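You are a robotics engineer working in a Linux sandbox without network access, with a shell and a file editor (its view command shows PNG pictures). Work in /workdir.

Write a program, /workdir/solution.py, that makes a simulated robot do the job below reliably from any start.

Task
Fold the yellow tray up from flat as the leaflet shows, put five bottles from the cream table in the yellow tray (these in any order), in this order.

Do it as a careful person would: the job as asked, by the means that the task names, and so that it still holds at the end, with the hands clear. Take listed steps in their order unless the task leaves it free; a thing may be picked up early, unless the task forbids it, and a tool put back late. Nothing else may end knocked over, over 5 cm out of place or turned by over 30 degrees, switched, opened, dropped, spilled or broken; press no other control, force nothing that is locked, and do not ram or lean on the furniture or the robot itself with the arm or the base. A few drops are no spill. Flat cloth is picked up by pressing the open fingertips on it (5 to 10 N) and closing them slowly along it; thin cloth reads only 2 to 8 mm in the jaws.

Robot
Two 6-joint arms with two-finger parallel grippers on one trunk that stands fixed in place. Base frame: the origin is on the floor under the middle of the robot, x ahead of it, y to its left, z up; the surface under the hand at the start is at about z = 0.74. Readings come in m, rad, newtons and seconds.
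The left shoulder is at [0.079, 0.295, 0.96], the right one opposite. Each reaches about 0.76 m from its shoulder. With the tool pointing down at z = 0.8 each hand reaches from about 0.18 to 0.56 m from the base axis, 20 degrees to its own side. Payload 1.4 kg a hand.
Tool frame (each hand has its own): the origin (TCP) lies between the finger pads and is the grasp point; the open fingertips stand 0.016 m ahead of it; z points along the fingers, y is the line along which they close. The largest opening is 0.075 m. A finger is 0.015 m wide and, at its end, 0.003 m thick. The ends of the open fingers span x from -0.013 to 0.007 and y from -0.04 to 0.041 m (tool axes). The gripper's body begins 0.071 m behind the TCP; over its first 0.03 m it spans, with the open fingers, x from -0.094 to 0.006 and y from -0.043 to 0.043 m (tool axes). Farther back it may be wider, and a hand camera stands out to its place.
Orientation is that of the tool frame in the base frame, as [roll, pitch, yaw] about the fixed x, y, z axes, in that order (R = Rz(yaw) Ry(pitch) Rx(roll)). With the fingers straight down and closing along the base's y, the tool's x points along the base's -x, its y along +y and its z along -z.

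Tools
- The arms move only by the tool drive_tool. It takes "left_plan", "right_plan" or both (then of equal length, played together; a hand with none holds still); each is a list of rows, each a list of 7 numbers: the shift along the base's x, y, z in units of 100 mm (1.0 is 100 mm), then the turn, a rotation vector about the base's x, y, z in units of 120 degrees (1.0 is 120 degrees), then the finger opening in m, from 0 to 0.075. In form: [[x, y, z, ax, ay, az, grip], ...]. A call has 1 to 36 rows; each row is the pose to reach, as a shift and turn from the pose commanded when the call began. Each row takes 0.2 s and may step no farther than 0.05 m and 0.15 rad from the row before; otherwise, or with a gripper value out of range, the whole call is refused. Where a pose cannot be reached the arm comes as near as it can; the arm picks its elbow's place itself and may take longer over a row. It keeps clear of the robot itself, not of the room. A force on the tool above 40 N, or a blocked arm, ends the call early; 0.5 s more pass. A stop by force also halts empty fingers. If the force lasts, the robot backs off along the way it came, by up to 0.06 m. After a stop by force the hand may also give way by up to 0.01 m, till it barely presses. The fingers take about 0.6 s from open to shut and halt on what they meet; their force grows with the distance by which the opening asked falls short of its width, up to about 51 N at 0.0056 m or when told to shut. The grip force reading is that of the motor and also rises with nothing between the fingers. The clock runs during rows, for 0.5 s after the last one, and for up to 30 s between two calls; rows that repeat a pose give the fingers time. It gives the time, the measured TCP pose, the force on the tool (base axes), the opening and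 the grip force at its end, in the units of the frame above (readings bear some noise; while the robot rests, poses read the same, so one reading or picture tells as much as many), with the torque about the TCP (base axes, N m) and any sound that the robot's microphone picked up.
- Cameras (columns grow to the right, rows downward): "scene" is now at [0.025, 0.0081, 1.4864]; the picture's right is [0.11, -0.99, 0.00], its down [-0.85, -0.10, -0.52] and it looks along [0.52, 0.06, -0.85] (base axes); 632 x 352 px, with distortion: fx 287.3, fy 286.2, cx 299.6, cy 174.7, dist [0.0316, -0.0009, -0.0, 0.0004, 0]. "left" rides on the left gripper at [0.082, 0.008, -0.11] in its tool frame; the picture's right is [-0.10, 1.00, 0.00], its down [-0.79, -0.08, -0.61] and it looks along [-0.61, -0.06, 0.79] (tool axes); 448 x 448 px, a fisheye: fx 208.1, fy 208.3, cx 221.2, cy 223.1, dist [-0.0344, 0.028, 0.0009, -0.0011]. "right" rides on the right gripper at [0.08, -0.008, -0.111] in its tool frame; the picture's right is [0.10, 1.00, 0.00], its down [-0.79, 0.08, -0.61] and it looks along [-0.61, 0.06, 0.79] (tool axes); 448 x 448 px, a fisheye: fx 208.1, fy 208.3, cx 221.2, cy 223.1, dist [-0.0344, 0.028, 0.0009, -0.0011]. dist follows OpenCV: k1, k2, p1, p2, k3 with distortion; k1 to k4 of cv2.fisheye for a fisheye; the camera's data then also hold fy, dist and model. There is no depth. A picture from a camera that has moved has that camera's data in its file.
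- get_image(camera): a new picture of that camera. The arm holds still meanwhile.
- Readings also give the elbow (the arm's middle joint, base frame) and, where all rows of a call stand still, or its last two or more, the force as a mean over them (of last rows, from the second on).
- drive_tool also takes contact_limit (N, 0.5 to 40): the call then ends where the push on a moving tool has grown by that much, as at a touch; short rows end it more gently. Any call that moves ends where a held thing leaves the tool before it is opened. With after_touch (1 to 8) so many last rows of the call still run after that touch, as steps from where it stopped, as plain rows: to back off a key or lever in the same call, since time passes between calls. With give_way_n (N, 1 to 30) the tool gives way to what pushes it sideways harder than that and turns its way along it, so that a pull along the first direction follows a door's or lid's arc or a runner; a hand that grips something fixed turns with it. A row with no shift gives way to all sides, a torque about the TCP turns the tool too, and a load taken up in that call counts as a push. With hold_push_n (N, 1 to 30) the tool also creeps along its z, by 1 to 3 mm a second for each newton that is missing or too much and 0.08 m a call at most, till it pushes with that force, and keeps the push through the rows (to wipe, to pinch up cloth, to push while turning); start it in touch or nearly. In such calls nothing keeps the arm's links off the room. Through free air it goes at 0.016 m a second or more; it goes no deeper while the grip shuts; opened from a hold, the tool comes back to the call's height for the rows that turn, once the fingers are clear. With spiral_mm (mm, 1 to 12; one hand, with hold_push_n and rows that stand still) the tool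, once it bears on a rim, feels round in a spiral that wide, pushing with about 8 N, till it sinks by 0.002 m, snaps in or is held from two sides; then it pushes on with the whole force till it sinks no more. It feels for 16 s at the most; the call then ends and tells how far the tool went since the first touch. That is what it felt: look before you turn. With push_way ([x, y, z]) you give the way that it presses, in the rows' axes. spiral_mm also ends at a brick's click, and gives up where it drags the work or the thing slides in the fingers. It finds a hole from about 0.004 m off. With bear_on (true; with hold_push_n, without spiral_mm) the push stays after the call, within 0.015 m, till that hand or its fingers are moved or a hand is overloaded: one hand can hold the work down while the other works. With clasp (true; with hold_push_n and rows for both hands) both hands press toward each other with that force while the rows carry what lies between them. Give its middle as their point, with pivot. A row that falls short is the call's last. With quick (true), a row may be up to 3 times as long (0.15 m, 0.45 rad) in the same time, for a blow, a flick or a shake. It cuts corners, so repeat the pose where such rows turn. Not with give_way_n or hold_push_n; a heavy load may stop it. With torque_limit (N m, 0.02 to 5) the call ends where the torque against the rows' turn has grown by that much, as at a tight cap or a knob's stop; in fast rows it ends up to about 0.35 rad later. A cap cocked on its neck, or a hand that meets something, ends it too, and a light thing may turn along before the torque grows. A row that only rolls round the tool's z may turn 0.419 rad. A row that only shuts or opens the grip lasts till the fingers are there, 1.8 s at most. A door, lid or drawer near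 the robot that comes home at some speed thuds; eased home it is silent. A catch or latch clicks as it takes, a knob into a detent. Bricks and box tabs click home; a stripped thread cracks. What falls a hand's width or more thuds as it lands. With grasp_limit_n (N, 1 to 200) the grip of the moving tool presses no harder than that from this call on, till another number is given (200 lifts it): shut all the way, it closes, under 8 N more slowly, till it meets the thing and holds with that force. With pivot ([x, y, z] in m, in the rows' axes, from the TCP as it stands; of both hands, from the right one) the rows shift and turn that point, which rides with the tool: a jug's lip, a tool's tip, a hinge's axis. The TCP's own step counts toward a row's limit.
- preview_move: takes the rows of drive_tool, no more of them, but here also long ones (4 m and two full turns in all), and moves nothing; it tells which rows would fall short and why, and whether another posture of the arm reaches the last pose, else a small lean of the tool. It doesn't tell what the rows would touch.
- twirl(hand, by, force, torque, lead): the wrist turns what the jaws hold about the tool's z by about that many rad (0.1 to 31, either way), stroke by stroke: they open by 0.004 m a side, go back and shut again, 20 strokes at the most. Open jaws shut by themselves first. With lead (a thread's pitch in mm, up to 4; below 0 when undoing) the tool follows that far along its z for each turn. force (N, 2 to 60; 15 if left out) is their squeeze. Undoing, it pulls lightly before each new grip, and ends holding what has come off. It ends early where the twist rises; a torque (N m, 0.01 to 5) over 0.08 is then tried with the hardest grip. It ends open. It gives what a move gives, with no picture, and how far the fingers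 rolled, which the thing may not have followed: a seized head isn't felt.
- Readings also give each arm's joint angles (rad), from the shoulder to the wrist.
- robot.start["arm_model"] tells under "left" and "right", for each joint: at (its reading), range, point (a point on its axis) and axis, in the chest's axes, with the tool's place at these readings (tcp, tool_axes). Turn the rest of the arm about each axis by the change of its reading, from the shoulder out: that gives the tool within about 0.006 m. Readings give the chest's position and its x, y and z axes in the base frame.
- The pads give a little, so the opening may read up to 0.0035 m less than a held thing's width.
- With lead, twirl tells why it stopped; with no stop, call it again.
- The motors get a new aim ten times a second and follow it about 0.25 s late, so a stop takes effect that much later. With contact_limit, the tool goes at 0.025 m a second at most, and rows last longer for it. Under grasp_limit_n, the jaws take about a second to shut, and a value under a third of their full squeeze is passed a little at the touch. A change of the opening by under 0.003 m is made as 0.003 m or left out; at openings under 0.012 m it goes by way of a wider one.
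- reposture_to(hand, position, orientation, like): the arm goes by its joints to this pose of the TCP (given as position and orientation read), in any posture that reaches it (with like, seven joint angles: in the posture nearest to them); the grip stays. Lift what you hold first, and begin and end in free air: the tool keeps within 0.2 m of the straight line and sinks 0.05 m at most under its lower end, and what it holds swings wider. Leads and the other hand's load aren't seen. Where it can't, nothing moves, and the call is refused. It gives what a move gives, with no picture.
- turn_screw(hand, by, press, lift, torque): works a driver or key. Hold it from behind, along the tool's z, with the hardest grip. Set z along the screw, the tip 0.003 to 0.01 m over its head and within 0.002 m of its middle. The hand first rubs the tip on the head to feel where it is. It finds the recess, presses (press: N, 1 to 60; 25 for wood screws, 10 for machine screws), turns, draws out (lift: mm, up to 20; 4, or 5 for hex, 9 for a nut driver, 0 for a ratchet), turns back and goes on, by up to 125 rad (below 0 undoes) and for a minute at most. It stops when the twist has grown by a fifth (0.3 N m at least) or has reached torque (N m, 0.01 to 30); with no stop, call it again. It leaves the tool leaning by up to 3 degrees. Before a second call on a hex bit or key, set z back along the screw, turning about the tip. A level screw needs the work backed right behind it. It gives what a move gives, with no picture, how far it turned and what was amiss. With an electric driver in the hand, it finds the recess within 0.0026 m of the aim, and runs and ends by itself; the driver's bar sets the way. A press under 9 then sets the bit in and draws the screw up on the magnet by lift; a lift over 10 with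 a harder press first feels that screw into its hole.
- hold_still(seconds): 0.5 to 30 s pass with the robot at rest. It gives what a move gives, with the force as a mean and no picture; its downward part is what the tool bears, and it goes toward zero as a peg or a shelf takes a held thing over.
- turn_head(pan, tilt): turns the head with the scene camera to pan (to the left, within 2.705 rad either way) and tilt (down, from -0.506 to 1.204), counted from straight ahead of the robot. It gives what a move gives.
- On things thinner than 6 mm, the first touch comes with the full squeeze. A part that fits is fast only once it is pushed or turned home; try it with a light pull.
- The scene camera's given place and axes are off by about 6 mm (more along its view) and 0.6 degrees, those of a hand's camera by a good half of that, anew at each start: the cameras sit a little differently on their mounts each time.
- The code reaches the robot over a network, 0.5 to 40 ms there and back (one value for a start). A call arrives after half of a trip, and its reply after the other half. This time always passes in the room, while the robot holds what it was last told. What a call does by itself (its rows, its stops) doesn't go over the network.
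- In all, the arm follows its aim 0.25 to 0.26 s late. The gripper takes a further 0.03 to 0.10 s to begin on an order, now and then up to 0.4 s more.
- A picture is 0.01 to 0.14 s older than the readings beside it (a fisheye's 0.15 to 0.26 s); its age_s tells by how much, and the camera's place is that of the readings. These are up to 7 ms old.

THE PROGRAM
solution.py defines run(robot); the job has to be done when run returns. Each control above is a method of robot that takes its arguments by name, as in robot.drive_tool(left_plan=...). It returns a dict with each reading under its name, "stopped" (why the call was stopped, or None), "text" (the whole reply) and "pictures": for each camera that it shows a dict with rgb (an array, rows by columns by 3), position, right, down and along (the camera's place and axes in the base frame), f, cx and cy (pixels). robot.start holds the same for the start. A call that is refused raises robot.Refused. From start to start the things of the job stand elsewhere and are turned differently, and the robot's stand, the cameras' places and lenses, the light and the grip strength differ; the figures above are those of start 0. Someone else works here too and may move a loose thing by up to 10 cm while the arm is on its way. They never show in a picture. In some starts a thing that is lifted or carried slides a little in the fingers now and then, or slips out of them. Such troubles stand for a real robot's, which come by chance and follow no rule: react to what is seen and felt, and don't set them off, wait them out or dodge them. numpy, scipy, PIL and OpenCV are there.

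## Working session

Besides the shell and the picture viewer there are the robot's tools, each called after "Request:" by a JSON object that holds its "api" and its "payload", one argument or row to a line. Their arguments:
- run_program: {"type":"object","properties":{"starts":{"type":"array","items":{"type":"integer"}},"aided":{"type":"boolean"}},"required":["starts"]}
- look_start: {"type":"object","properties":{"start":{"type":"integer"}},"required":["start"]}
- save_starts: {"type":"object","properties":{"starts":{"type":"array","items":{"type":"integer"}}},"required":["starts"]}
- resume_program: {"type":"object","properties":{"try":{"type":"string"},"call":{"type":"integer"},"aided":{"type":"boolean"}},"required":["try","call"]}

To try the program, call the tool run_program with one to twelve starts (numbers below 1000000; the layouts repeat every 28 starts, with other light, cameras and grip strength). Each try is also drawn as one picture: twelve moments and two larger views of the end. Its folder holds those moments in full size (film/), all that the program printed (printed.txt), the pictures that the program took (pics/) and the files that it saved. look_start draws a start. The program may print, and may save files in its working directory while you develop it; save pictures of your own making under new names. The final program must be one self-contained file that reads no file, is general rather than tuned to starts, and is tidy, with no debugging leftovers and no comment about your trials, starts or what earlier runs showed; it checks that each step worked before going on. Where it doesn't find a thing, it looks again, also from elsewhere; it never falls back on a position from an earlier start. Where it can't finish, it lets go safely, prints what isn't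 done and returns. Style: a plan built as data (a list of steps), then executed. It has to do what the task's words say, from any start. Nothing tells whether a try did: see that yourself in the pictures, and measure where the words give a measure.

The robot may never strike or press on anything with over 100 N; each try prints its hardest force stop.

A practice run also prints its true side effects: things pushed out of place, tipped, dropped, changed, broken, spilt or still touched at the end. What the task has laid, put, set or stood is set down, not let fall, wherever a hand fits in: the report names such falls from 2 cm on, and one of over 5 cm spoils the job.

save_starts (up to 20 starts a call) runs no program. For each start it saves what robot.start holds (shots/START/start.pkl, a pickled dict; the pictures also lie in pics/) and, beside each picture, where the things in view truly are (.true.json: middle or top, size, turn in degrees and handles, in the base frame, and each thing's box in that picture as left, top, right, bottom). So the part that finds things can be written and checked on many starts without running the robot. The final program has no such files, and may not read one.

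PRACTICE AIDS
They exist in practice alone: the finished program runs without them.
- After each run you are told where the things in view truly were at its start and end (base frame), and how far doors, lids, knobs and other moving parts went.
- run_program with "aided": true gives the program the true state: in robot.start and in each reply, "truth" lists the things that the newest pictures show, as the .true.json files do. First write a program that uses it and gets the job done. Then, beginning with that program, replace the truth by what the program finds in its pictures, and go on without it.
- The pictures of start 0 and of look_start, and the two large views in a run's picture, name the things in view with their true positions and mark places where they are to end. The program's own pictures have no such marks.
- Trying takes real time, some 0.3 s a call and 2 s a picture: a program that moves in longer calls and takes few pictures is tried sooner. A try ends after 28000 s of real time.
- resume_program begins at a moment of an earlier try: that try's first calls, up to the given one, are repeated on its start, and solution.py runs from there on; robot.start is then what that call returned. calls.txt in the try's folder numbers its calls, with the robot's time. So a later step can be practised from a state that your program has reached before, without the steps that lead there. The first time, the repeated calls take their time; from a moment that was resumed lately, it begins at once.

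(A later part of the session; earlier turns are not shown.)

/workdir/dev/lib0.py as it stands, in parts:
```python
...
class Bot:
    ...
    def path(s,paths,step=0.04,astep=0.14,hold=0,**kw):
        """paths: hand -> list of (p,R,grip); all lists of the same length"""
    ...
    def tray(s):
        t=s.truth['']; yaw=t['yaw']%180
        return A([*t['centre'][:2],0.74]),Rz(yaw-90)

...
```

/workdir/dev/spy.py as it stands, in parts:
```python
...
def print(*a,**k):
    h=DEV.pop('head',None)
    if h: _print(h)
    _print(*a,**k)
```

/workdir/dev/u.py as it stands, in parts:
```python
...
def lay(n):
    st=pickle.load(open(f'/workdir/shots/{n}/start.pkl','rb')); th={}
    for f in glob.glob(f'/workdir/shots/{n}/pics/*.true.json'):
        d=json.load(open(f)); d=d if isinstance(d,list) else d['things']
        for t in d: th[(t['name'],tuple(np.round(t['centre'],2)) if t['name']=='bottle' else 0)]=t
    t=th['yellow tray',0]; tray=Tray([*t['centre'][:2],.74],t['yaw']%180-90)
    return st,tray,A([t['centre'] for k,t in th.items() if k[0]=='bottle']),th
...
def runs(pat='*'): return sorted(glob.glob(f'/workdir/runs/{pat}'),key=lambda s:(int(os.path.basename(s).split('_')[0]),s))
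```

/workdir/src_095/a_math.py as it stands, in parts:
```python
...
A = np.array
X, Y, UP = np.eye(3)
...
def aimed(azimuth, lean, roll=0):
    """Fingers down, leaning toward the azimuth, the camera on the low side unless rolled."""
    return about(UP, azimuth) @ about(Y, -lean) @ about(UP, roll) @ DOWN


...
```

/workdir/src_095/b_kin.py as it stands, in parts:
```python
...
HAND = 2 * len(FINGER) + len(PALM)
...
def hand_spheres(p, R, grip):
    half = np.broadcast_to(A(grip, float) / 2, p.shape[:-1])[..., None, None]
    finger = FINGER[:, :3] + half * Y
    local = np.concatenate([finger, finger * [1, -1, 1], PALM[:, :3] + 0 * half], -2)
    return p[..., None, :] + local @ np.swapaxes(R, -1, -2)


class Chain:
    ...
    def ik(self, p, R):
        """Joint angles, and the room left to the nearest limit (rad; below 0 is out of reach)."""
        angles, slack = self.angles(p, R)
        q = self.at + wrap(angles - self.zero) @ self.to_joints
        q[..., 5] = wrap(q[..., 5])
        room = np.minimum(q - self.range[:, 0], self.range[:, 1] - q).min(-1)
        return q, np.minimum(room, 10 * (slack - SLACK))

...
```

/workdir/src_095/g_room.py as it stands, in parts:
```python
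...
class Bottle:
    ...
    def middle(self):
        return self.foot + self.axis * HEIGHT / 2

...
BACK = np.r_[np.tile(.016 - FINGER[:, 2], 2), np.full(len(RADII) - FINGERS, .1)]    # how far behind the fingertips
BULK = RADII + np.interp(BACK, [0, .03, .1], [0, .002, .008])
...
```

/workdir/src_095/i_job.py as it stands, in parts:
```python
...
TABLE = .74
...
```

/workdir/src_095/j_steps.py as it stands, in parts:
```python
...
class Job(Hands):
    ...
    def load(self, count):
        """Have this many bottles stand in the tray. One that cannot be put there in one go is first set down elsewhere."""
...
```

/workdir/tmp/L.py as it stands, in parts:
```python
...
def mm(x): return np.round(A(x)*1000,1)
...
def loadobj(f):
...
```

View /workdir/tmp/m.png

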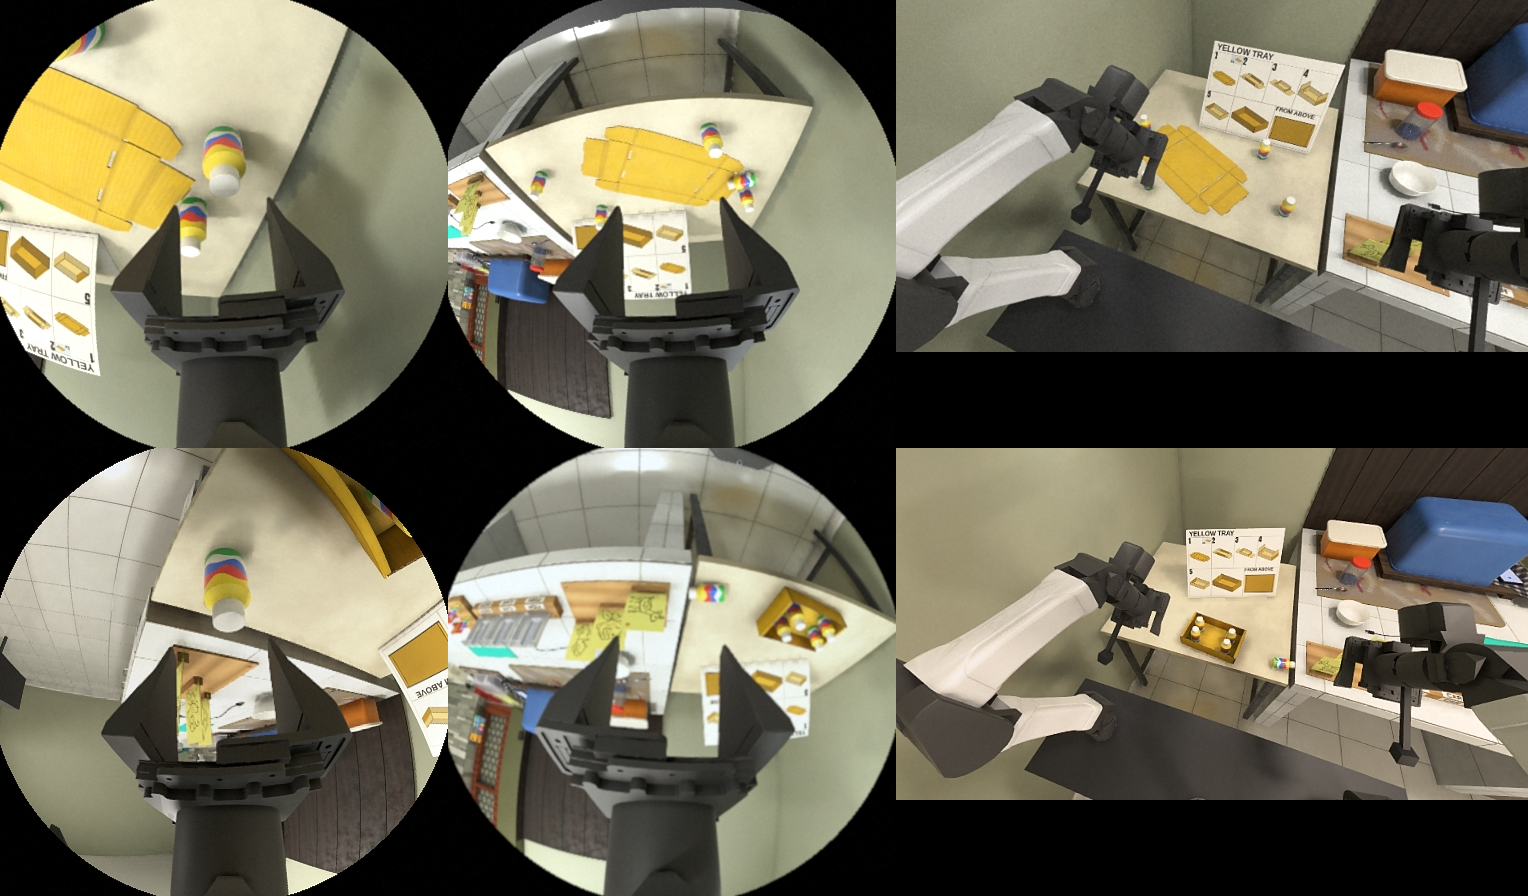

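```bash
cd /workdir; cat dev/q32.py; cat dev/h.py; cat dev/z3.py; cat res.sh; cat mk3.sh; ls runs/095_start53/*.pkl | tail -12
```

```text
exec(open('/workdir/dev/u.py').read())
class R:
    class Refused(Exception): pass
j=load(R(),'094_start41','8'); d=loadobj('/workdir/runs/094_start41/x_247.pkl'); j.tray=d['tray']; j.room=d['room']; print(j.tray.angles)
c=ways_to_clamp(j.tray.angles,-1); ch=j.arms['right'].chain
q,room=ch.ik(j.tray.at(c.p),j.tray.T@c.R); sp=ch.spheres(q,c.grip)
for i,s in enumerate(c.settings):
    if s['roll']==90: print(s,'cost',mm(c.costs[i]),'own',mm(c.own[i]),'reach',mm(room[i].min()/10),'room',mm(j.room.gaps(sp[i]).min()),'bottles',mm(np.min(j.room.bottle_gaps(sp[i],BULK,(),None))))

# ===== dev harness
import os, pickle, io, contextlib, traceback, time
np.set_printoptions(precision=4, suppress=True, linewidth=200)
def mm(x): return np.round(A(x)*1000,1)
class _P(pickle.Pickler):
    def reducer_override(s,o):
        if type(o).__name__=='function' and o.__module__==__name__: return (dict,([('__fn__',o.__name__)],))
        if not isinstance(o,type) and globals().get(type(o).__name__) is type(o) and type(o).__module__==__name__: return (dict,([('__cls__',type(o).__name__),*o.__dict__.items()],))
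        return NotImplemented
def loadobj(f):
    memo={}
    def fix(o):
        if isinstance(o,dict):
            if id(o) in memo: return memo[id(o)]
            if '__fn__' in o: return globals()[o['__fn__']]
            d={k:fix(v) for k,v in o.items()}
            if '__cls__' in d: C=globals()[d.pop('__cls__')]; x=C.__new__(C); x.__dict__.update(d); d=x
            memo[id(o)]=d; return d
        if isinstance(o,list): return [fix(v) for v in o]
        if isinstance(o,tuple): return tuple(fix(v) for v in o)
        return o
    raw=pickle.load(open(f,'rb')); return fix(raw)
def dumpobj(o,f):
    with open(f,'wb') as h: _P(h).dump(o)
TN={('wall',1):'front wall',('wall',-1):'back wall'}
for _e,_s in((1,'right'),(-1,'left')): TN.update({('ear',1,_e):_s+' front ear',('ear',-1,_e):_s+' back ear',('outer',_e):_s+' outer wall',('top',_e):_s+' wall top',('inner',_e):_s+' inner wall'})
DEV=dict(calls=0,truth={},bottles=[],pics=0,quiet=False)
class Spy:
    def __init__(s,r): s.r=r; s.start=r.start; s.take(r.start)
    def take(s,r):
        for t in r.get('truth',[]):
            if t['name']!='bottle': DEV['truth'][t['name'].replace('yellow tray','').strip()]=t
        if 'truth' in r: DEV['bottles']=[t for t in r['truth'] if t['name']=='bottle']
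    def __getattr__(s,n):
        f=getattr(s.r,n)
        if not callable(f) or n=='Refused': return f
        def g(**k):
            r=f(**k); DEV['calls']+=1; s.take(r); DEV['time']=r.get('time',DEV.get('time'))
            extra=[l for l in r['text'].split('\n') if not l.startswith(('left_','right_','chest','head','time','left joints','right joints','stops so far'))]
            if extra and n!='get_image': print('   note:',DEV['calls'],[e[:260] for e in extra])
            return r
        return g
def truth():
    m=-1 if '' in DEV['truth'] and DEV['truth']['']['yaw']%360>180 else 1
    return {k:DEV['truth'].get(TN[(k[0],*(m*x for x in k[1:]))],{}).get('now',0.) for k in TN}
def truetray():
    t=DEV['truth']['']; return Tray([*t['centre'][:2],.74],t['yaw']%180-90)
def tang(full=False):
    t=truth(); old=DEV.setdefault('shown',{}); ks=[k for k,v in t.items() if (abs(v)>.7 if full else abs(v-old.get(k,0))>1.5)]; old.update({k:t[k] for k in ks})
    return ' '.join(k[0][0]+''.join('+' if v>0 else '-' for v in k[1:])+'=%.0f'%t[k] for k in ks)
def save(name,job):
    r=job.rig.robot; job.rig.robot=None; dumpobj((job,dict(DEV)),f'ck_{name}.pkl'); job.rig.robot=r; print('CHECKPOINT',name,'call',DEV['calls'])
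def load(robot,run,name):
    job,d=loadobj(f'/workdir/runs/{run}/ck_{name}.pkl'); DEV.update(d); job.rig.robot=robot; vars(job.rig).setdefault('berth',.005); return job
def slim(cam):
    c=Camera.__new__(Camera); c.__dict__={k:v for k,v in cam.__dict__.items() if k not in('light','yellow','card','hues','hidden')}; return c
def fat(c):
    arms=c.arms; c.read_colours(); c.arms=arms; c.hidden|=arms; return c
def keep(job,cams,name):
    dumpobj(dict(cams=[slim(c) for c in cams],tray=job.tray,room=job.room,truth=truth(),all=DEV['truth'],bottles=DEV['bottles'],arms=job.rig.arms,hinges=DEV.get('hinges')),f'x_{name}.pkl')
def run(robot):
    j=Job(robot); DEV['loud']=True; DEV['keep']=True; steps(j)
#!/bin/bash
# res.sh RUN CK [LAST] : build a resume program
cd /workdir; cat > dev/zr.py <<F
def run(robot):
    j=load(robot,'$1','$2'); DEV['loud']=${LOUD:-True}; DEV["tries"]=${TRIES:-2}; steps(j,$2+1,${3:-99})
F
./mk3.sh dev/zr.py; grep "CHECKPOINT $2 " runs/$1/out.txt
#!/bin/bash
cd /workdir; cat src/*.py dev/h.py dev/spy.py "$@" dev/tail.py > solution.py; cat src/*.py dev/h.py > tmp/L.py; python3 -m py_compile solution.py
runs/095_start53/x_270.pkl
runs/095_start53/x_273.pkl
runs/095_start53/x_275.pkl
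runs/095_start53/x_305.pkl
runs/095_start53/x_307.pkl
runs/095_start53/x_317.pkl
runs/095_start53/x_326.pkl
runs/095_start53/x_335.pkl
runs/095_start53/x_343.pkl
runs/095_start53/x_364.pkl
runs/095_start53/x_367.pkl
runs/095_start53/x_370.pkl
```

```bash
cd /workdir; cat src/b_kin.py src/d_rig.py
```

```text
# ---------------------------------------------------------------- the arms' kinematics and bulk

JOINTS = [0, 1, 3, 4, 5, 6]
SLACK = .007            # reach left unused: with a straight elbow the joints' friction reads as a great force
# Spheres (x, y, z, radius) that cover a finger, y counted outward from its pad, and the rest of a hand.
FINGER = A([(x, y, z, r) for z, y, r, xs in (
    (14.5, .7, 1.5, (6, 0, -5)), (8, 1.5, 2.5, (5, -3, -11)), (0, 2.5, 3.5, (4, -7, -17)),
    (-14, 4.5, 6, (2, -13, -28)), (-32, 8, 9, (-1, -22, -42)), (-52, 14, 15, (-6, -30, -55, -80))) for x in xs]) / 1000
PALM = A([(x, y, -78, 20) for x in (-10, -45, -80) for y in (-28, 0, 28)]
         + [(-44, 0, z, 33) for z in (-110, -140, -170, -200)]
         + [(25, 0, -120, 14), (52, 0, -120, 14), (82, 0, -115, 26)]) / 1000
HAND = 2 * len(FINGER) + len(PALM)
RADII = np.r_[FINGER[:, 3], FINGER[:, 3], PALM[:, 3], .048, [.042] * 6]


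def hand_spheres(p, R, grip):
    half = np.broadcast_to(A(grip, float) / 2, p.shape[:-1])[..., None, None]
    finger = FINGER[:, :3] + half * Y
    local = np.concatenate([finger, finger * [1, -1, 1], PALM[:, :3] + 0 * half], -2)
    return p[..., None, :] + local @ np.swapaxes(R, -1, -2)


class Chain:
    """Forward and inverse kinematics of one arm; all methods take stacks of poses too."""

    def __init__(self, model, origin, axes):
        self.at = A(model['at'])[JOINTS]
        self.range = A(model['range'])[JOINTS]
        self.points = origin + A(model['point'])[JOINTS] @ axes
        self.axes = unit(A(model['axis'])[JOINTS] @ axes)
        self.tcp = origin + A(model['tcp']) @ axes
        self.R = square((A(model['tool_axes']) @ axes).T)
        self.skew = A([np.cross(np.eye(3), axis) for axis in self.axes])
        P = self.points
        wrist = P[5] + self.axes[5] * ((P[4] - P[5]) @ self.axes[5])
        self.wrist = self.R.T @ (wrist - self.tcp)
        self.links = [np.linalg.norm(a - b) for a, b in ((P[1], P[2]), (P[2], P[3]), (P[3], wrist))]
        self.shoulder = np.hypot(*(P[1] - P[0])[:2]), P[1][2]
        self.zero = self.angles(self.tcp, self.R)[0]
        slopes = wrap(self.angles(*self.fk(self.at + .01 * np.eye(6))[:2])[0] - self.zero) / .01
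        self.to_joints = np.linalg.inv(np.round(slopes))

    def fk(self, q):
        """Tool place and axes, and each joint's point and axis."""
        q = A(q, float) - self.at
        R, t, points, axes = np.eye(3), np.zeros(3), [], []
        for i, K in enumerate(self.skew):
            points.append(R @ self.points[i] + t)
            axes.append(R @ self.axes[i])
            a = q[..., i, None, None]
            R = R @ (np.eye(3) + np.sin(a) * K + (1 - np.cos(a)) * (K @ K))
            t = points[-1] - R @ self.points[i]
        return (R @ self.tcp + t, R @ self.R,
                np.stack(np.broadcast_arrays(*points), -2), np.stack(np.broadcast_arrays(*axes), -2))

    def angles(self, p, R):
        """The posture as plain geometric angles, and how much reach is left."""
        upper, fore, drop = self.links
        w = p + R @ self.wrist - self.points[0]
        heading = np.arctan2(w[..., 1], w[..., 0])
        out = np.stack([np.cos(heading), np.sin(heading), 0 * heading], -1)
        side, z = np.cross(UP, out), R[..., :, 2]
        pitch = np.arctan2(dot(z, out), -z[..., 2])
        r = dot(w, out) - drop * np.sin(pitch) - self.shoulder[0]
        h = w[..., 2] + self.points[0][2] + drop * np.cos(pitch) - self.shoulder[1]
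        d = np.hypot(r, h)
        a = np.arccos(np.clip((upper ** 2 + d ** 2 - fore ** 2) / (2 * upper * d), -1, 1))
        b = np.arccos(np.clip((fore ** 2 + d ** 2 - upper ** 2) / (2 * fore * d), -1, 1))
        ahead = unit(np.cross(z, side))
        roll = np.arctan2(dot(R[..., :, 1], ahead), -dot(R[..., :, 0], ahead))
        rise = np.arctan2(h, r)
        return np.stack([heading, rise + a, rise - b, pitch, np.arcsin(np.clip(dot(z, side), -1, 1)), roll], -1), upper + fore - d

    def ik(self, p, R):
        """Joint angles, and the room left to the nearest limit (rad; below 0 is out of reach)."""
        angles, slack = self.angles(p, R)
        q = self.at + wrap(angles - self.zero) @ self.to_joints
        q[..., 5] = wrap(q[..., 5])
        room = np.minimum(q - self.range[:, 0], self.range[:, 1] - q).min(-1)
        return q, np.minimum(room, 10 * (slack - SLACK))

    def spheres(self, q, grip):
        """Centres of the spheres (see RADII) that cover hand and forearm."""
        p, R, P, _ = self.fk(q)
        fore = P[..., 3:4, :] + (P[..., 2:3, :] - P[..., 3:4, :]) * np.linspace(0, 1, 6)[:, None]
        return np.concatenate([hand_spheres(p, R, grip), P[..., 4:5, :], fore], -2)


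def apart(a, b):
    """Least gap between two arms' spheres."""
    squares = dot(a, a)[..., :, None] + dot(b, b)[..., None, :] - 2 * a @ np.swapaxes(b, -1, -2)
    return ((np.sqrt(abs(squares)) - RADII).min(-1) - RADII).min(-1)


# ---------------------------------------------------------------- moving the soft arms

OPEN = .075
TIP = A([0, 0, .016])
STIFFNESS = A([80., 80, 80, 10, 10, 10])                # N m / rad
FRICTION = A([.005, .015, .008, .012, .010, .007])      # rad by which a joint trails its command
STRAIN = .14                                            # rad; a joint that is held off by much more counts as blocked
NO_FORCE = np.zeros(3)


class Way:
    """A waypoint: where a point of the tool is to be, the force that it exerts there, and the creases' angles by then."""

    def __init__(self, p, R, grip, force=NO_FORCE, tool=TIP, rows=1, shape=None):
        self.p, self.R, self.grip, self.force = A(p, float), R, grip, A(force, float)
        self.tool, self.rows, self.shape = tool, rows, shape or {}

    @property
    def tcp(self):
        return self.p - self.R @ self.tool

    def but(self, shift=0, **changes):
        return Way(**{**vars(self), 'p': self.p + shift, **changes})


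def trace(start, ways, step=.03, turn_step=.1):
    """TCP places, axes, openings, forces and tool points along straight lines through the waypoints."""
    rows = []
    tcp, R, grip, force = start.tcp, start.R, start.grip, start.force
    for way in ways:
        first, spin = tcp + R @ way.tool, rotvec(way.R @ R.T)
        count = max(way.rows, math.ceil(max(np.linalg.norm(way.p - first) / step, np.linalg.norm(spin) / turn_step) - .05))
        for f in np.arange(1, count + 1) / count:
            axes = turn(spin * f) @ R
            rows.append((first + (way.p - first) * f - axes @ way.tool, axes, grip + (way.grip - grip) * f,
                         force + (way.force - force) * f, way.tool))
        tcp, R, grip, force, _ = rows[-1]
    return [A(column) for column in zip(*rows)]


class Arm:
    """One arm: its readings, its goal, and what the hand camera has taught about its errors."""

    def __init__(self, side, start):
        self.side, self.sign = side, 1 if side == 'left' else -1
        self.chain = Chain(start['arm_model'][side], A(start['chest position']), A(start['chest axes']))
        self.read = self.goal = self.order = self.chain.at
        self.grip = self.width = start[side + '_grip_width']
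        self.force, self.heading = NO_FORCE, np.zeros(6)
        self.offset, self.play, self.friction = np.zeros(6), np.full(6, .005), FRICTION
        self.mount, self.mount_shift, self.mount_turn = None, np.zeros(3), np.zeros(3)
        self.error, self.doubt = np.zeros(3), A([.02] * 3 + [.07] * 3)
        self.in_step = True

    def joints(self):
        return self.read + self.offset - self.play * self.heading

    def pose(self):
        return self.chain.fk(self.joints())[:2]

    def mounted(self, shift=None, twist=None):
        """The hand camera's true place and axes in the tool frame."""
        shift, twist = (self.mount_shift, self.mount_turn) if shift is None else (shift, twist)
        return TIP + turn(twist) @ (self.mount[0] + shift - TIP), turn(twist) @ self.mount[1]

    def point(self, tool=TIP):
        p, R = self.pose()
        return p + R @ tool

    def aim(self, tool=TIP):
        """The waypoint last driven to."""
        p, R = self.chain.fk(self.goal)[:2]
        return Way(p + R @ tool, R, self.grip, self.force, tool)

    def levers(self, q, tool):
        p, R, points, axes = self.chain.fk(q)
        return np.cross(axes, (p + (R @ tool[..., None])[..., 0])[..., None, :] - points)

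    def felt(self, tool=TIP):
        """The force that the tool exerts, from how far the joints stand off their commands."""
        weight = 1 / (STIFFNESS * FRICTION)
        torque = STIFFNESS * (self.order - self.read - self.friction * self.heading)
        return np.linalg.lstsq(self.levers(self.joints(), tool) * weight[:, None], torque * weight, rcond=None)[0]

    def spheres(self):
        return self.chain.spheres(self.joints(), self.grip)

    def spheres_at(self, way):
        return self.chain.spheres(self.chain.ik(way.tcp, way.R)[0], way.grip)


class Rig:
    """The robot's controls, with the joints' give, friction and offsets made up for."""

    def __init__(self, robot):
        self.robot = robot
        self.arms = {side: Arm(side, robot.start) for side in SIDES}
        self.reply, self.clicked, self.scene = robot.start, False, None
        self.berth = .005           # between the arms; more after the robot has found them too close

    def note(self, reply):
        if 'left_position' in reply:
            self.reply = reply
            for side, arm in self.arms.items():
                arm.read, arm.width = A(reply[side + '_joint angles'])[JOINTS], reply[side + '_grip_width']
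        self.clicked |= 'click' in reply['text']
        self.berth += .01 * ('meet the other arm' in reply['text'])
        return reply

    def move(self, side, ways, step=.03, turn_step=.1, **options):
        arm = self.arms[side]
        p, R, grips, forces, tools = trace(arm.aim(), ways, step, turn_step)
        q, room = arm.chain.ik(p, R)
        if room.min() < -.05:
            raise Trouble(f'the {side} hand cannot reach that far')
        self.drive(side, q, grips, (arm.levers(q, tools) @ forces[..., None])[..., 0], forces, **options)

    def drive(self, side, path, grips, torques, forces, carrying=False, pressing=False, **options):
        """Follow a path of joint angles. A press that is stopped by force has been hard enough, and is wound up."""
        arm, other = self.arms[side], self.arms[OTHER[side]]
        steps, lapses = list(zip(path, grips, torques, forces)), 0
        while steps:
            if not arm.in_step:
                self.get_in_step(side)
            rows, goal, heading, order = [], arm.goal, arm.heading, arm.order
            for index, (q, grip, torque, force) in enumerate(steps):
                heading = np.clip(heading + (q - goal) / .003, -1, 1)
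                give = torque / STIFFNESS
                target = q - arm.offset + heading * (arm.friction + arm.play) + give / max(abs(give).max() / STRAIN, 1)
                target = np.clip(target, arm.chain.range[:, 0] + .005, arm.chain.range[:, 1] - .005)
                (p0, p1), (R0, R1) = arm.chain.fk([order, target])[:2]
                count = math.ceil(max(np.linalg.norm(p1 - p0) / .045, np.linalg.norm(rotvec(R1 @ R0.T)) / .14, .1))
                if len(rows) + count > 36:
                    break
                rows += [(order + (target - order) * k / count, q, heading, grip, force, index) for k in range(1, count + 1)]
                goal, order = q, target
            p, R = arm.chain.fk([arm.order] + [row[0] for row in rows])[:2]
            plan = np.c_[(p[1:] - p[0]) * 10, rotvec(R[1:] @ R[0].T) / math.radians(120),
                         np.clip([row[3] for row in rows], 0, OPEN)]
            reply = self.note(self.robot.drive_tool(**{side + '_plan': plan.tolist()}, **options))
            stop = reply['stopped'] or ('out of reach' if 'out of reach' in reply['text'] else None)
            where = re.search(r'row (\d+)', stop or '')
            arm.order, arm.goal, arm.heading, arm.grip, arm.force, index = rows[min(int(where[1]), len(rows)) - 1 if where else -1]
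            steps = steps[index + (not stop):]
            if reply['stopped']:
                other.order, other.in_step = other.read, False
            if stop:
                arm.order, arm.goal, arm.force, arm.in_step = arm.read, arm.joints(), NO_FORCE, False
                lapses += 1
                if pressing and 'force' in stop and lapses == 1:
                    steps = steps[-1:]
                elif 'left the tool' not in stop or carrying or lapses > 3:
                    raise Trouble(f'the {side} arm was stopped: {stop}')
                if other.force.any():
                    self.move(other.side, [other.aim().but(rows=3)], carrying=True)

    def get_in_step(self, side):
        """After a stop of either arm the commanded pose is unknown; command it anew."""
        arm = self.arms[side]
        p, R = arm.chain.fk(arm.order)[:2]
        with contextlib.suppress(self.robot.Refused):
            self.note(self.robot.reposture_to(hand=side, position=p.tolist(), like=np.insert(arm.order, 2, 0).tolist(),
                                              orientation=Rotation.from_matrix(R).as_euler('xyz').tolist()))
            arm.in_step = True

    def wait(self, seconds):
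        self.note(self.robot.hold_still(seconds=seconds))

    def picture(self, name):
        camera = Camera(self.note(self.robot.get_image(camera=name))['pictures'][name])
        if name in SIDES:
            arm = self.arms[name]
            R = Rotation.from_euler('xyz', self.reply[name + '_orientation']).as_matrix()
            arm.mount = R.T @ (camera.p - self.reply[name + '_position']), R.T @ camera.R
            camera.read, camera.heading, camera.doubt = arm.read, arm.heading, arm.doubt
            (p, R), (place, axes) = arm.pose(), arm.mounted()
            camera.p, camera.R = p + R @ place, R @ axes
        elif self.scene:
            camera.p, camera.R, camera.doubt = *self.scene, A([.002] * 3 + [.003] * 3)
        for side, arm in self.arms.items():
            if side != name:
                camera.hide(arm.spheres(), RADII * 1.2)
        return camera
```

```bash
cd /workdir; cat dev/spy.py; cat > dev/q40.py <<'E'
exec(open('/workdir/dev/u.py').read())
class R:
    class Refused(Exception): pass
j=load(R(),'095_start53','17'); ch=j.arms['left'].chain
print(ch.range)
sh=ch.points[0]
def low(p,Rm,g):
    h=hand_spheres(p,Rm,g); return (h[...,2]-BULK[:HAND]-TABLE)[...,BACK[:HAND]>.02].min(-1)
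for z,name,tilts in ((.022,'lying',(-45,-42,-38,-35,-30,-25,-20,-10,0,20,30,38,42,46,50)),(.046,'standing',(-55,-52,-48,-44,-40,45,48,52,55,58,60))):
  print(name)
  for t in tilts:
    s=''
    for r in (.26,.32,.38,.44,.50,.56,.62):
        az=np.arange(-180,180,10); Rm=A([aimed(a,t) for a in az]); p=A([sh[0]+r,sh[1],TABLE+z])-Rm@A([-.004,0,0])
        q,room=ch.ik(p,Rm); q2,room2=ch.ik(p+UP*.09,Rm); ok=np.minimum(room,room2)>.03
        s+='%.2f '%r+''.join('#' if o else '.' for o in ok[::2])+' '
    print('%3d'%t,'%5.1f'%(low(p,Rm,np.full(len(p),.06)).min()*1000),s)
E
python3 dev/q40.py
```

```text
# ---- dev tracing
def est(j,keys=None): return ' '.join(k[0][0]+''.join('+' if v>0 else '-' for v in k[1:])+'=%.0f'%v for k,v in j.tray.angles.items() if (k in keys if keys else abs(v)>.7))
def wrapm(cls,name,after):
    f=getattr(cls,name)
    def g(s,*a,**k):
        r=f(s,*a,**k); after(s,r,*a,**k); return r
    g.__name__=name; setattr(cls,name,g)
def sw(w): return '%s %s %s m%d'%(w.side,w.script.__name__,{k:(int(v) if abs(v)>=1 else round(float(v),3)) if np.isscalar(v) else np.round(v,3).tolist() for k,v in w.setting.items() if k not in('s','e','bottle')},w.margin*1000)
_track=track
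def track(*a,**k):
    r=_track(*a,**k); DEV['agree']=r.tolist(); return r
_fit=Hands.fit
def fit(j,cams,hinges=()):
    hinges=list(hinges); c0=j.tray.centre; y0=j.tray.yaw; DEV['pics']+=1
    DEV['hinges']=hinges
    if DEV.get('keep') or hinges: keep(j,cams,'%03d'%DEV['calls'])
    r=_fit(j,cams,hinges)
    if not r and not(DEV.get('keep') or hinges): keep(j,cams,'%03d'%DEV['calls'])
    ag=A(DEV['agree']).sum(0)
    if hinges or not r or DEV.get('loud') or ag[1]<.7*ag[0]: print('  fit',DEV['calls'],'OK' if r else 'FAIL',DEV['agree'],'moved',mm(j.tray.centre-c0)[:2],'%.1f'%(j.tray.yaw-y0),est(j,hinges) if hinges else '','|',(' '.join('%.0f'%truth()[k] for k in hinges) if hinges else tang()) if DEV['truth'] else '')
    return r
Hands.fit=fit
_app=Job.approach
def approach(j,w): print(' >',DEV['calls'],sw(w)); _app(j,w)
Job.approach=approach
_mb=Job.move_bottle
def move_bottle(j,w,b):
    print(' >',DEV['calls'],sw(w),b.foot[:2].round(3),'' if b.standing else 'LYING'); _mb(j,w,b)
Job.move_bottle=move_bottle
def _go(j,r,side,ways,*a,**k):
    if DEV.get('loud'):
        w=ways[-1]; arm=j.arms[side]; print('   go',DEV['calls'],'lag',mm(j.where(side,w.tool)-w.p),'f',np.round(arm.felt(w.tool)@j.tray.T,1),'w',arm.width,tang())
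wrapm(Hands,'go',_go)
wrapm(Hands,'land',lambda j,r,side,way:print('  landed',mm(j.where(side,way.tool)-way.p)))
wrapm(Hands,'placing',lambda j,r,*a:print('  place (%.2f %.2f %.0f) -> (%.2f %.2f %.0f) margin %.0f'%(*r[0][0].centre[:2],r[0][0].yaw,*r[0][-1].centre[:2],r[0][-1].yaw,r[1].margin*1000 if r[1] else -99)))
wrapm(Room,'find_bottles',lambda s,r,*a:print('  bottles',[b.foot[:2].round(2).tolist()+([] if b.standing else ['L']) for b in s.bottles]))
_real_run=run
wrapm(Job,'count_bottles',lambda j,r,*a:print('  loaded',[mm(b.foot[:2]).round().tolist() for b in j.loaded]) if j.loaded else 0)
def steps(j,first=0,last=99,tries=None):
    mish=[0]*len(PLAN); again=False; DEV.setdefault('ck',0)
    while max(mish)<(tries or DEV.get('tries',TRIES)):
        i=0
        try:
            if again and j.surveyed: j.recover()
            for i,(name,f,args) in enumerate(PLAN):
                if first<=i<=last:
                    c=DEV['calls']; buf=io.StringIO()
                    DEV['head']='## %d %s t=%s'%(i,name,DEV.get('time')); getattr(j,f.__name__)(*args)
                    if DEV['calls']>c: save(str(i)+('_%d'%DEV['calls'] if os.path.exists(f'ck_{i}.pkl') else ''),j)
            print('ALL DONE t',DEV.get('time'),'mishaps',sum(mish)); return
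        except (Trouble,j.rig.robot.Refused) as t:
            print('!! TROUBLE',i,'call',DEV['calls'],t,'|',est(j),'|',tang(1) if DEV['truth'] else ''); mish[i]+=1; again=True; first=0
    print('GAVE UP'); j.let_go()
_print=print
def print(*a,**k):
    h=DEV.pop('head',None)
    if h: _print(h)
    _print(*a,**k)
[[-2.5831  3.0194]
 [-1.5359  2.0595]
 [ 0.0349  3.0543]
 [-1.5359  1.5359]
 [ 0.0349  3.1067]
 [-2.0595  2.0595]]
lying
-45 -15.2 0.26 ..######...######. 0.32 ...####.....####.. 0.38 ...###.......###.. 0.44 ...##.........##.. 0.50 ...##.........##.. 0.56 ...#...........#.. 0.62 .................. 
-42 -10.5 0.26 ..######...######. 0.32 ...####.....####.. 0.38 ...###.......###.. 0.44 ...##.........##.. 0.50 ...##.........##.. 0.56 ...#...........#.. 0.62 .................. 
-38  -4.1 0.26 ...#############.. 0.32 ...####.....####.. 0.38 ...###.......###.. 0.44 ...###.......###.. 0.50 ...##.........##.. 0.56 ...#...........#.. 0.62 .................. 
-35   0.7 0.26 ...#############.. 0.32 ...####.....####.. 0.38 ...###.......###.. 0.44 ...###.......###.. 0.50 ...##.........##.. 0.56 ...#...........#.. 0.62 .................. 
-30   8.8 0.26 ...#############.. 0.32 ...#####...#####.. 0.38 ...####.....####.. 0.44 ...###.......###.. 0.50 ...##.........##.. 0.56 ...#...........#.. 0.62 .................. 
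-25  16.5 0.26 ...#############.. 0.32 ...#############.. 0.38 ...####.....####.. 0.44 ...###.......###.. 0.50 ...##.........##.. 0.56 ...#...........#.. 0.62 .................. 
-20  18.9 0.26 ...#############.. 0.32 ...#############.. 0.38 ...#####...#####.. 0.44 ...###.......###.. 0.50 ...##.........##.. 0.56 ...#...........#.. 0.62 .................. 
-10  23.6 0.26 ...#############.. 0.32 ...#############.. 0.38 ...#############.. 0.44 ...#####...#####.. 0.50 ...##.........##.. 0.56 .................. 0.62 .................. 
  0  28.0 0.26 ...#############.. 0.32 ...#############.. 0.38 ...#############.. 0.44 ...#############.. 0.50 ...###.......###.. 0.56 .................. 0.62 .................. 
 20  25.1 0.26 ....###########... 0.32 ....###########... 0.38 ....###########... 0.44 ....###########... 0.50 .....#########.... 0.56 .................. 0.62 .................. 
 30  23.1 0.26 ....###########... 0.32 ....###########... 0.38 ....###########... 0.44 ....###########... 0.50 .....#########.... 0.56 .......#####...... 0.62 .................. 
 38  21.3 0.26 .....#########.... 0.32 .....#########.... 0.38 ....###########... 0.44 ....###########... 0.50 .....#########.... 0.56 ......#######..... 0.62 ........###....... 
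 42  15.9 0.26 .....#########.... 0.32 .....#########.... 0.38 .....#########.... 0.44 ....###########... 0.50 .....#########.... 0.56 ......#######..... 0.62 ........###....... 
 46   6.0 0.26 .....#########.... 0.32 .....#########.... 0.38 .....#########.... 0.44 .....#########.... 0.50 .....#########.... 0.56 ......#######..... 0.62 .......#####...... 
 50  -4.0 0.26 .....####.####.... 0.32 .....#########.... 0.38 .....#########.... 0.44 .....#########.... 0.50 .....#########.... 0.56 ......#######..... 0.62 .......#####...... 
standing
-55  -6.7 0.26 ..####.......####. 0.32 ...###.......###.. 0.38 ...##.........##.. 0.44 ...##.........##.. 0.50 ...##.........##.. 0.56 ...#...........#.. 0.62 .................. 
-52  -2.1 0.26 ..####.......####. 0.32 ...###.......###.. 0.38 ...##.........##.. 0.44 ...##.........##.. 0.50 ...##.........##.. 0.56 ...#...........#.. 0.62 .................. 
-48   4.1 0.26 ..#####.....#####. 0.32 ...###.......###.. 0.38 ...###.......###.. 0.44 ...##.........##.. 0.50 ...##.........##.. 0.56 ...#...........#.. 0.62 .................. 
-44  10.4 0.26 ..#####.....#####. 0.32 ...###.......###.. 0.38 ...###.......###.. 0.44 ...##.........##.. 0.50 ...##.........##.. 0.56 ...#...........#.. 0.62 .................. 
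-40  16.7 0.26 ..######...######. 0.32 ...####.....####.. 0.38 ...###.......###.. 0.44 ...##.........##.. 0.50 ...##.........##.. 0.56 ...#...........#.. 0.62 .................. 
 45  32.5 0.26 .....#########.... 0.32 .....#########.... 0.38 .....#########.... 0.44 .....#########.... 0.50 .....#########.... 0.56 ......#######..... 0.62 ........###....... 
 48  25.0 0.26 .....####.####.... 0.32 .....#########.... 0.38 .....#########.... 0.44 .....#########.... 0.50 .....#########.... 0.56 ......#######..... 0.62 .......#####...... 
 52  15.0 0.26 .....###...###.... 0.32 .....#########.... 0.38 .....#########.... 0.44 .....#########.... 0.50 .....#########.... 0.56 ......#######..... 0.62 .......#####...... 
 55   7.5 0.26 .....###...###.... 0.32 .....#########.... 0.38 .....#########.... 0.44 .....#########.... 0.50 .....#########.... 0.56 ......#######..... 0.62 .......#####...... 
 58   0.0 0.26 ......##...##..... 0.32 .....#########.... 0.38 .....#########.... 0.44 .....#########.... 0.50 .....#########.... 0.56 ......#######..... 0.62 .......#####...... 
 60  -5.0 0.26 ......##...##..... 0.32 .....#########.... 0.38 .....#########.... 0.44 .....#########.... 0.50 .....#########.... 0.56 ......#######..... 0.62 .......#####...... 
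```

```bash
cd /workdir; cat src/a_math.py; grep -n "atan2\|bearing" src/*.py | cut -c1-170; grep -l "no longer there\|did not follow\|blank was moved" runs/0[6-9]*/out.txt; cat dev/dry.py; cat dev/ed.py
```

```text
"""Fold a roll-end card tray up from flat and stand five bottles in it."""
import contextlib
import functools
import itertools
import math
import re

import cv2
import numpy as np
from scipy.ndimage import map_coordinates
from scipy.optimize import least_squares
from scipy.spatial.transform import Rotation

A = np.array
X, Y, UP = np.eye(3)
DOWN = np.diag([-1., 1., -1.])
SIDES = ('left', 'right')
OTHER = {'left': 'right', 'right': 'left'}


class Trouble(Exception):
    """A step did not go as planned."""


# ---------------------------------------------------------------- geometry

def unit(v):
    v = A(v, float)
    return v / length(v)[..., None]


def turn(vector):
    return cv2.Rodrigues(A(vector, float))[0]


def about(axis, degrees):
    return turn(A(axis) * math.radians(degrees))


def rotvec(R):
    return Rotation.from_matrix(R).as_rotvec()


def square(M):
    """The rotation nearest to M."""
    u, _, vt = np.linalg.svd(M)
    return u @ vt


def swing(start, degrees, toward=UP):
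    """The direction start, swung toward another that is square to it."""
    return start * math.cos(math.radians(degrees)) + toward * math.sin(math.radians(degrees))


def aimed(azimuth, lean, roll=0):
    """Fingers down, leaning toward the azimuth, the camera on the low side unless rolled."""
    return about(UP, azimuth) @ about(Y, -lean) @ about(UP, roll) @ DOWN


def wrap(angle):
    return (angle + np.pi) % (2 * np.pi) - np.pi


def dot(a, b):
    return np.einsum('...i,...i', a, b)


def length(v):
    return np.sqrt(dot(v, v))


def box_distance(points, low, high):
    return length(points - np.clip(points, low, high))

src/h_moves.py:177:        R = posed(tilt, e * math.degrees(math.atan2(gap[2], gap @ out)))
src/h_moves.py:342:    bearing, axis = (math.degrees(math.atan2(v[1], v[0])) for v in (bottle.foot - shoulder, bottle.axis))
src/h_moves.py:344:        tilts = {tilt: about_at(bearing, bearing + np.arange(-90, 91, 12), 1e-5) for tilt in (0, 15, 30, 42, 50, 57)}
src/i_job.py:151:        bearing = np.degrees(np.arctan2(*(tips - arm.chain.points[0]).T[1::-1]))
src/i_job.py:152:        R = A([aimed(b + rng.uniform(-50, 50), rng.uniform(0, 35), rng.uniform(-90, 90)) for b in bearing])
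src/j_steps.py:93:            bearing = math.degrees(math.atan2(*(self.tray.centre - arm.chain.points[0])[1::-1]))
src/j_steps.py:94:            self.travel(side, Way(self.tray.centre + swing(X, bearing, Y) * -.02 + UP * .13, aimed(bearing, 5), OPEN))
runs/074_start19/out.txt
runs/075_start8/out.txt
runs/081_start5/out.txt
# dry run of the planning from ck_0 checkpoints:  dry.py [-v] RUN...
exec(open('/workdir/dev/u.py').read())
V='-v' in sys.argv
class R:
    class Refused(Exception): pass
def dry(run,ck='0'):
    j=load(R(),run,ck); log=[]; S=dict(w=.003); j.heard=0; j.locked=set(); j.zone=np.zeros((0,4))
    fresh=Job.__new__(Job)
    def drive(side,path,grips,torques,forces,**k):
        a=j.arms[side]; a.goal=a.order=path[-1]; a.read=path[-1]-a.offset; a.heading=np.zeros(6); a.grip=grips[-1]; a.force=forces[-1]; a.width=max(a.grip,S['w'])
        g=apart(a.chain.spheres(A(path),A(grips)),j.arms[OTHER[side]].spheres()).min()
        if g<0: log.append('ARMS%d'%(g*1000))
    j.rig.drive=drive; j.rig.wait=lambda s:0; j.rig.picture=lambda n:None; j.picture=lambda n:None
    def fit(c,h=()): j.unsure-=set(h); return True
    j.fit=fit; j.look=lambda *a,**k:None; j.count_bottles=lambda c:None; j.land=lambda side,way:j.go(side,[way]); j.push=lambda side,ways,l:j.go(side,ways)
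    def inspect(): j.let_go(); log.append('|')
    j.inspect=inspect; globals()['refine']=lambda *a:1
    def approach(w):
        S['w']={'latch':.009,'roll_end':.009}.get(w.script.__name__,.003); Job.approach(j,w)
        log.append(w.script.__name__[:2]+(str(w.setting['top']) if 'top' in w.setting else '')+(':%d'%(w.margin*1000) if w.margin<.004 else ''))
        if V: print(w.side,w.script.__name__,w.setting,round(w.margin*1000))
    j.approach=approach
    def mb(w,b):
        S['w']=.037; f=b.foot.copy(); Job.move_bottle(j,w,b); log.append(('B' if w.setting['goal'][2]>0 else 'park')+w.side[0]+'t%d'%w.setting['hold'][1]+(':%d'%(w.margin*1000) if w.margin<.003 else ''))
        if V: print('bottle',f,b.foot,w.setting,round(w.margin*1000))
    j.move_bottle=mb
    def ph(w): Job.snap(j,w); j.rig.clicked=True
    j.snap=ph; j.rig.clicked=False
    def slide(g,st):
        Job.slide(j,g,st); log.append('(%.2f %.2f %d)'%(*j.tray.centre[:2],j.tray.yaw))
    j.slide=slide
    t0=time.time(); head='(%.2f %.2f %d)'%(*j.tray.centre[:2],j.tray.yaw); bad=0
    while bad<3:
        try:
            for name,f,args in PLAN: getattr(j,f.__name__)(*args)
            break
        except Trouble as t:
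            log.append('!!%s: %s!!'%(name,t)); bad+=1
            try: j.inspect()
            except Trouble as t: log.append('!!%s!!'%t)
    if bad: j.rig.robot=None; dumpobj({k:v for k,v in vars(j).items() if k in('tray','room','loaded','locked','zone')},'/workdir/tmp/dry_%s.pkl'%run)
    print(run,'OK' if not bad else 'BAD%d'%bad,'%ds'%(time.time()-t0),head,' '.join(log) if bad or V or '-l' in sys.argv else ' '.join(l for l in log if ':' in l or 'ARMS' in l or 'park' in l),flush=True); return j
if __name__=='__main__':
    names=[a for a in sys.argv[1:] if a[0]!='-']
    if names==['all']:
        d={int(r.split('start')[1])%28:os.path.basename(r) for r in runs() if os.path.exists(r+'/ck_0.pkl')}; names=[d[k] for k in sorted(d)]
    for r in names: dry(r)
def sub(p,*pairs):
    p='/workdir/src/'+p if '/' not in p else '/workdir/'+p; s=open(p).read()
    for a,b in zip(pairs[::2],pairs[1::2]):
        assert s.count(a)==1,(s.count(a),a); s=s.replace(a,b)
    open(p,'w').write(s)
def cut(p,a,b,new):
    p='/workdir/src/'+p if '/' not in p else '/workdir/'+p; s=open(p).read(); assert s.count(a)==1,(s.count(a),a)
    i=s.index(a); j=s.index(b,i+1) if b else len(s); open(p,'w').write(s[:i]+new+s[j:])
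```

```bash
cd /workdir; for r in 074_start19 075_start8 081_start5; do grep -B4 "no longer there\|did not follow\|blank was moved" runs/$r/out.txt | cut -c1-200 | head -8; done; cat > dev/q41.py <<'E'
exec(open('/workdir/dev/u.py').read())
for r in runs('0[89]*'):
    if not os.path.exists(r+'/ck_0.pkl'): continue
    n=int(r.split('start')[1]); st,tray,b,th=lay(n%28)
    j,d=loadobj(r+'/ck_0.pkl')
    m=A([x.middle[:2] for x in j.room.bottles]); 
    D=np.linalg.norm(m[:,None]-b[None,:,:2],axis=2).min(1)
    dt=np.linalg.norm(j.tray.centre-tray.centre)
    if D.max()>.025 or dt>.025 or len(m)!=5: print(os.path.basename(r),len(m),len(b),mm(D),mm(dt))
E
python3 dev/q41.py
```

```text
  bottles [[0.45, 0.33], [0.43, -0.29], [0.59, 0.31], [0.33, 0.34], [0.32, -0.28], [0.46, -0.07]]
## 11 roll the right end in and latch it t=863.2
  place (0.47 0.03 20) -> (0.47 0.06 18) merit 7
 > 277 right carry {'goal': [-0.072, -0.314, 0.0, 0.068], 'azimuth': 82, 'tilt': 0.0, 'heading': 0.0} m-3 [ 0.46  -0.069] 
!! TROUBLE 11 call 279 the bottle is no longer there | w+=90 e++=90 e+-=87 w-=103 e-+=90 e--=86 o+=90 t+=90 i+=90 o-=84 t-=100 i-=-7 | w+=88 w-=91 e++=90 e-+=90 o+=90 t+=80 i+=99 e+-=90 e--=90 o-=90 t
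--
  bottles [[0.45, 0.33], [0.43, -0.29], [0.59, 0.31], [0.34, 0.34], [0.32, -0.28], [0.46, -0.07]]
## 11 roll the right end in and latch it t=909.2
CHECKPOINT 3 call 150
## 4 turn in the far left ear t=452.2
  place (0.44 0.05 7) -> (0.44 0.01 6) merit 7
  fit 154 FAIL [[91, 59], [119, 42]] moved [0. 0.] 0.0  | 
!! TROUBLE 4 call 154 the tray did not follow the hand | w+=112 e++=2 w-=90 e--=10 | w+=88 w-=82 e++=38 e-+=-1 o+=2 e--=11
  fit 280 OK [[134, 118], [130, 121], [89, 83]] moved [ 7.7 -6.3] -0.3  | w+=88
  bottles [[0.46, -0.16], [0.62, -0.17], [0.61, 0.41], [0.34, 0.43], [0.36, -0.2], [0.38, 0.2]]
  place (0.43 0.15 -20) -> (0.43 0.15 -20) margin 5
 > 280 left carry {'goal': [0.134, -0.212, 0.0, 0.068], 'azimuth': -86, 'tilt': 30, 'heading': -45} m8 [0.376 0.202] 
!! TROUBLE 11 call 282 the bottle is no longer there | w+=90 e++=90 e+-=84 w-=90 e-+=90 e--=86 o+=90 t+=90 i+=90 o-=39 | w+=88 w-=90 e++=90 e-+=90 o+=89 t+=94 i+=85 e+-=86 e--=86 o-=36 t-=1 i-=1
--
  bottles [[0.34, 0.44], [0.46, -0.16], [0.36, -0.2], [0.62, 0.41], [0.62, -0.17], [0.38, 0.2]]
## 7 turn in the near right ear t=731.9
084_start15 5 5 [33.3 32.5 34.9 39.  23.6] 31.4
084_start20 5 5 [16.5 23.8 25.9 23.8 29.6] 22.3
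092_start20 5 5 [15.6 22.7 24.5 22.  27.7] 21.1
094_start43 5 5 [29.6 33.8 32.7 37.9 20.9] 29.8
```

```bash
cd /workdir; cat > dev/q42.py <<'E'
exec(open('/workdir/dev/u.py').read())
for r in runs(sys.argv[1]):
    out=[]
    for f in sorted(glob.glob(r+'/x_*.pkl'))[1:]:
        d=loadobj(f)
        if len(d['cams'])<3 or not d['room'].bottles or not d['bottles']: continue
        m=A([x.middle[:2] for x in d['room'].bottles]); b=A([t['centre'][:2] for t in d['bottles']])
        if len(b)<5: continue
        D=np.linalg.norm(m[:,None]-b[None],axis=2).min(1)
        if D.max()>.035: out.append((os.path.basename(f),mm(D).round().tolist()))
    if out: print(os.path.basename(r),out[:3])
E
python3 dev/q42.py '09[1-5]*'
```

```text
092_start20 [('x_343.pkl', [36.0])]
092_start39 [('x_326.pkl', [12.0, 50.0])]
094_start43 [('x_075.pkl', [30.0, 34.0, 33.0, 38.0, 21.0]), ('x_159.pkl', [28.0, 33.0, 34.0, 38.0, 19.0]), ('x_195.pkl', [32.0, 29.0, 35.0, 31.0, 21.0])]
094_start56 [('x_417.pkl', [5.0, 67.0])]
095_start53 [('x_364.pkl', [62.0])]
095_start79 [('x_053.pkl', [10.0, 6.0, 10.0, 12.0, 59.0])]
```

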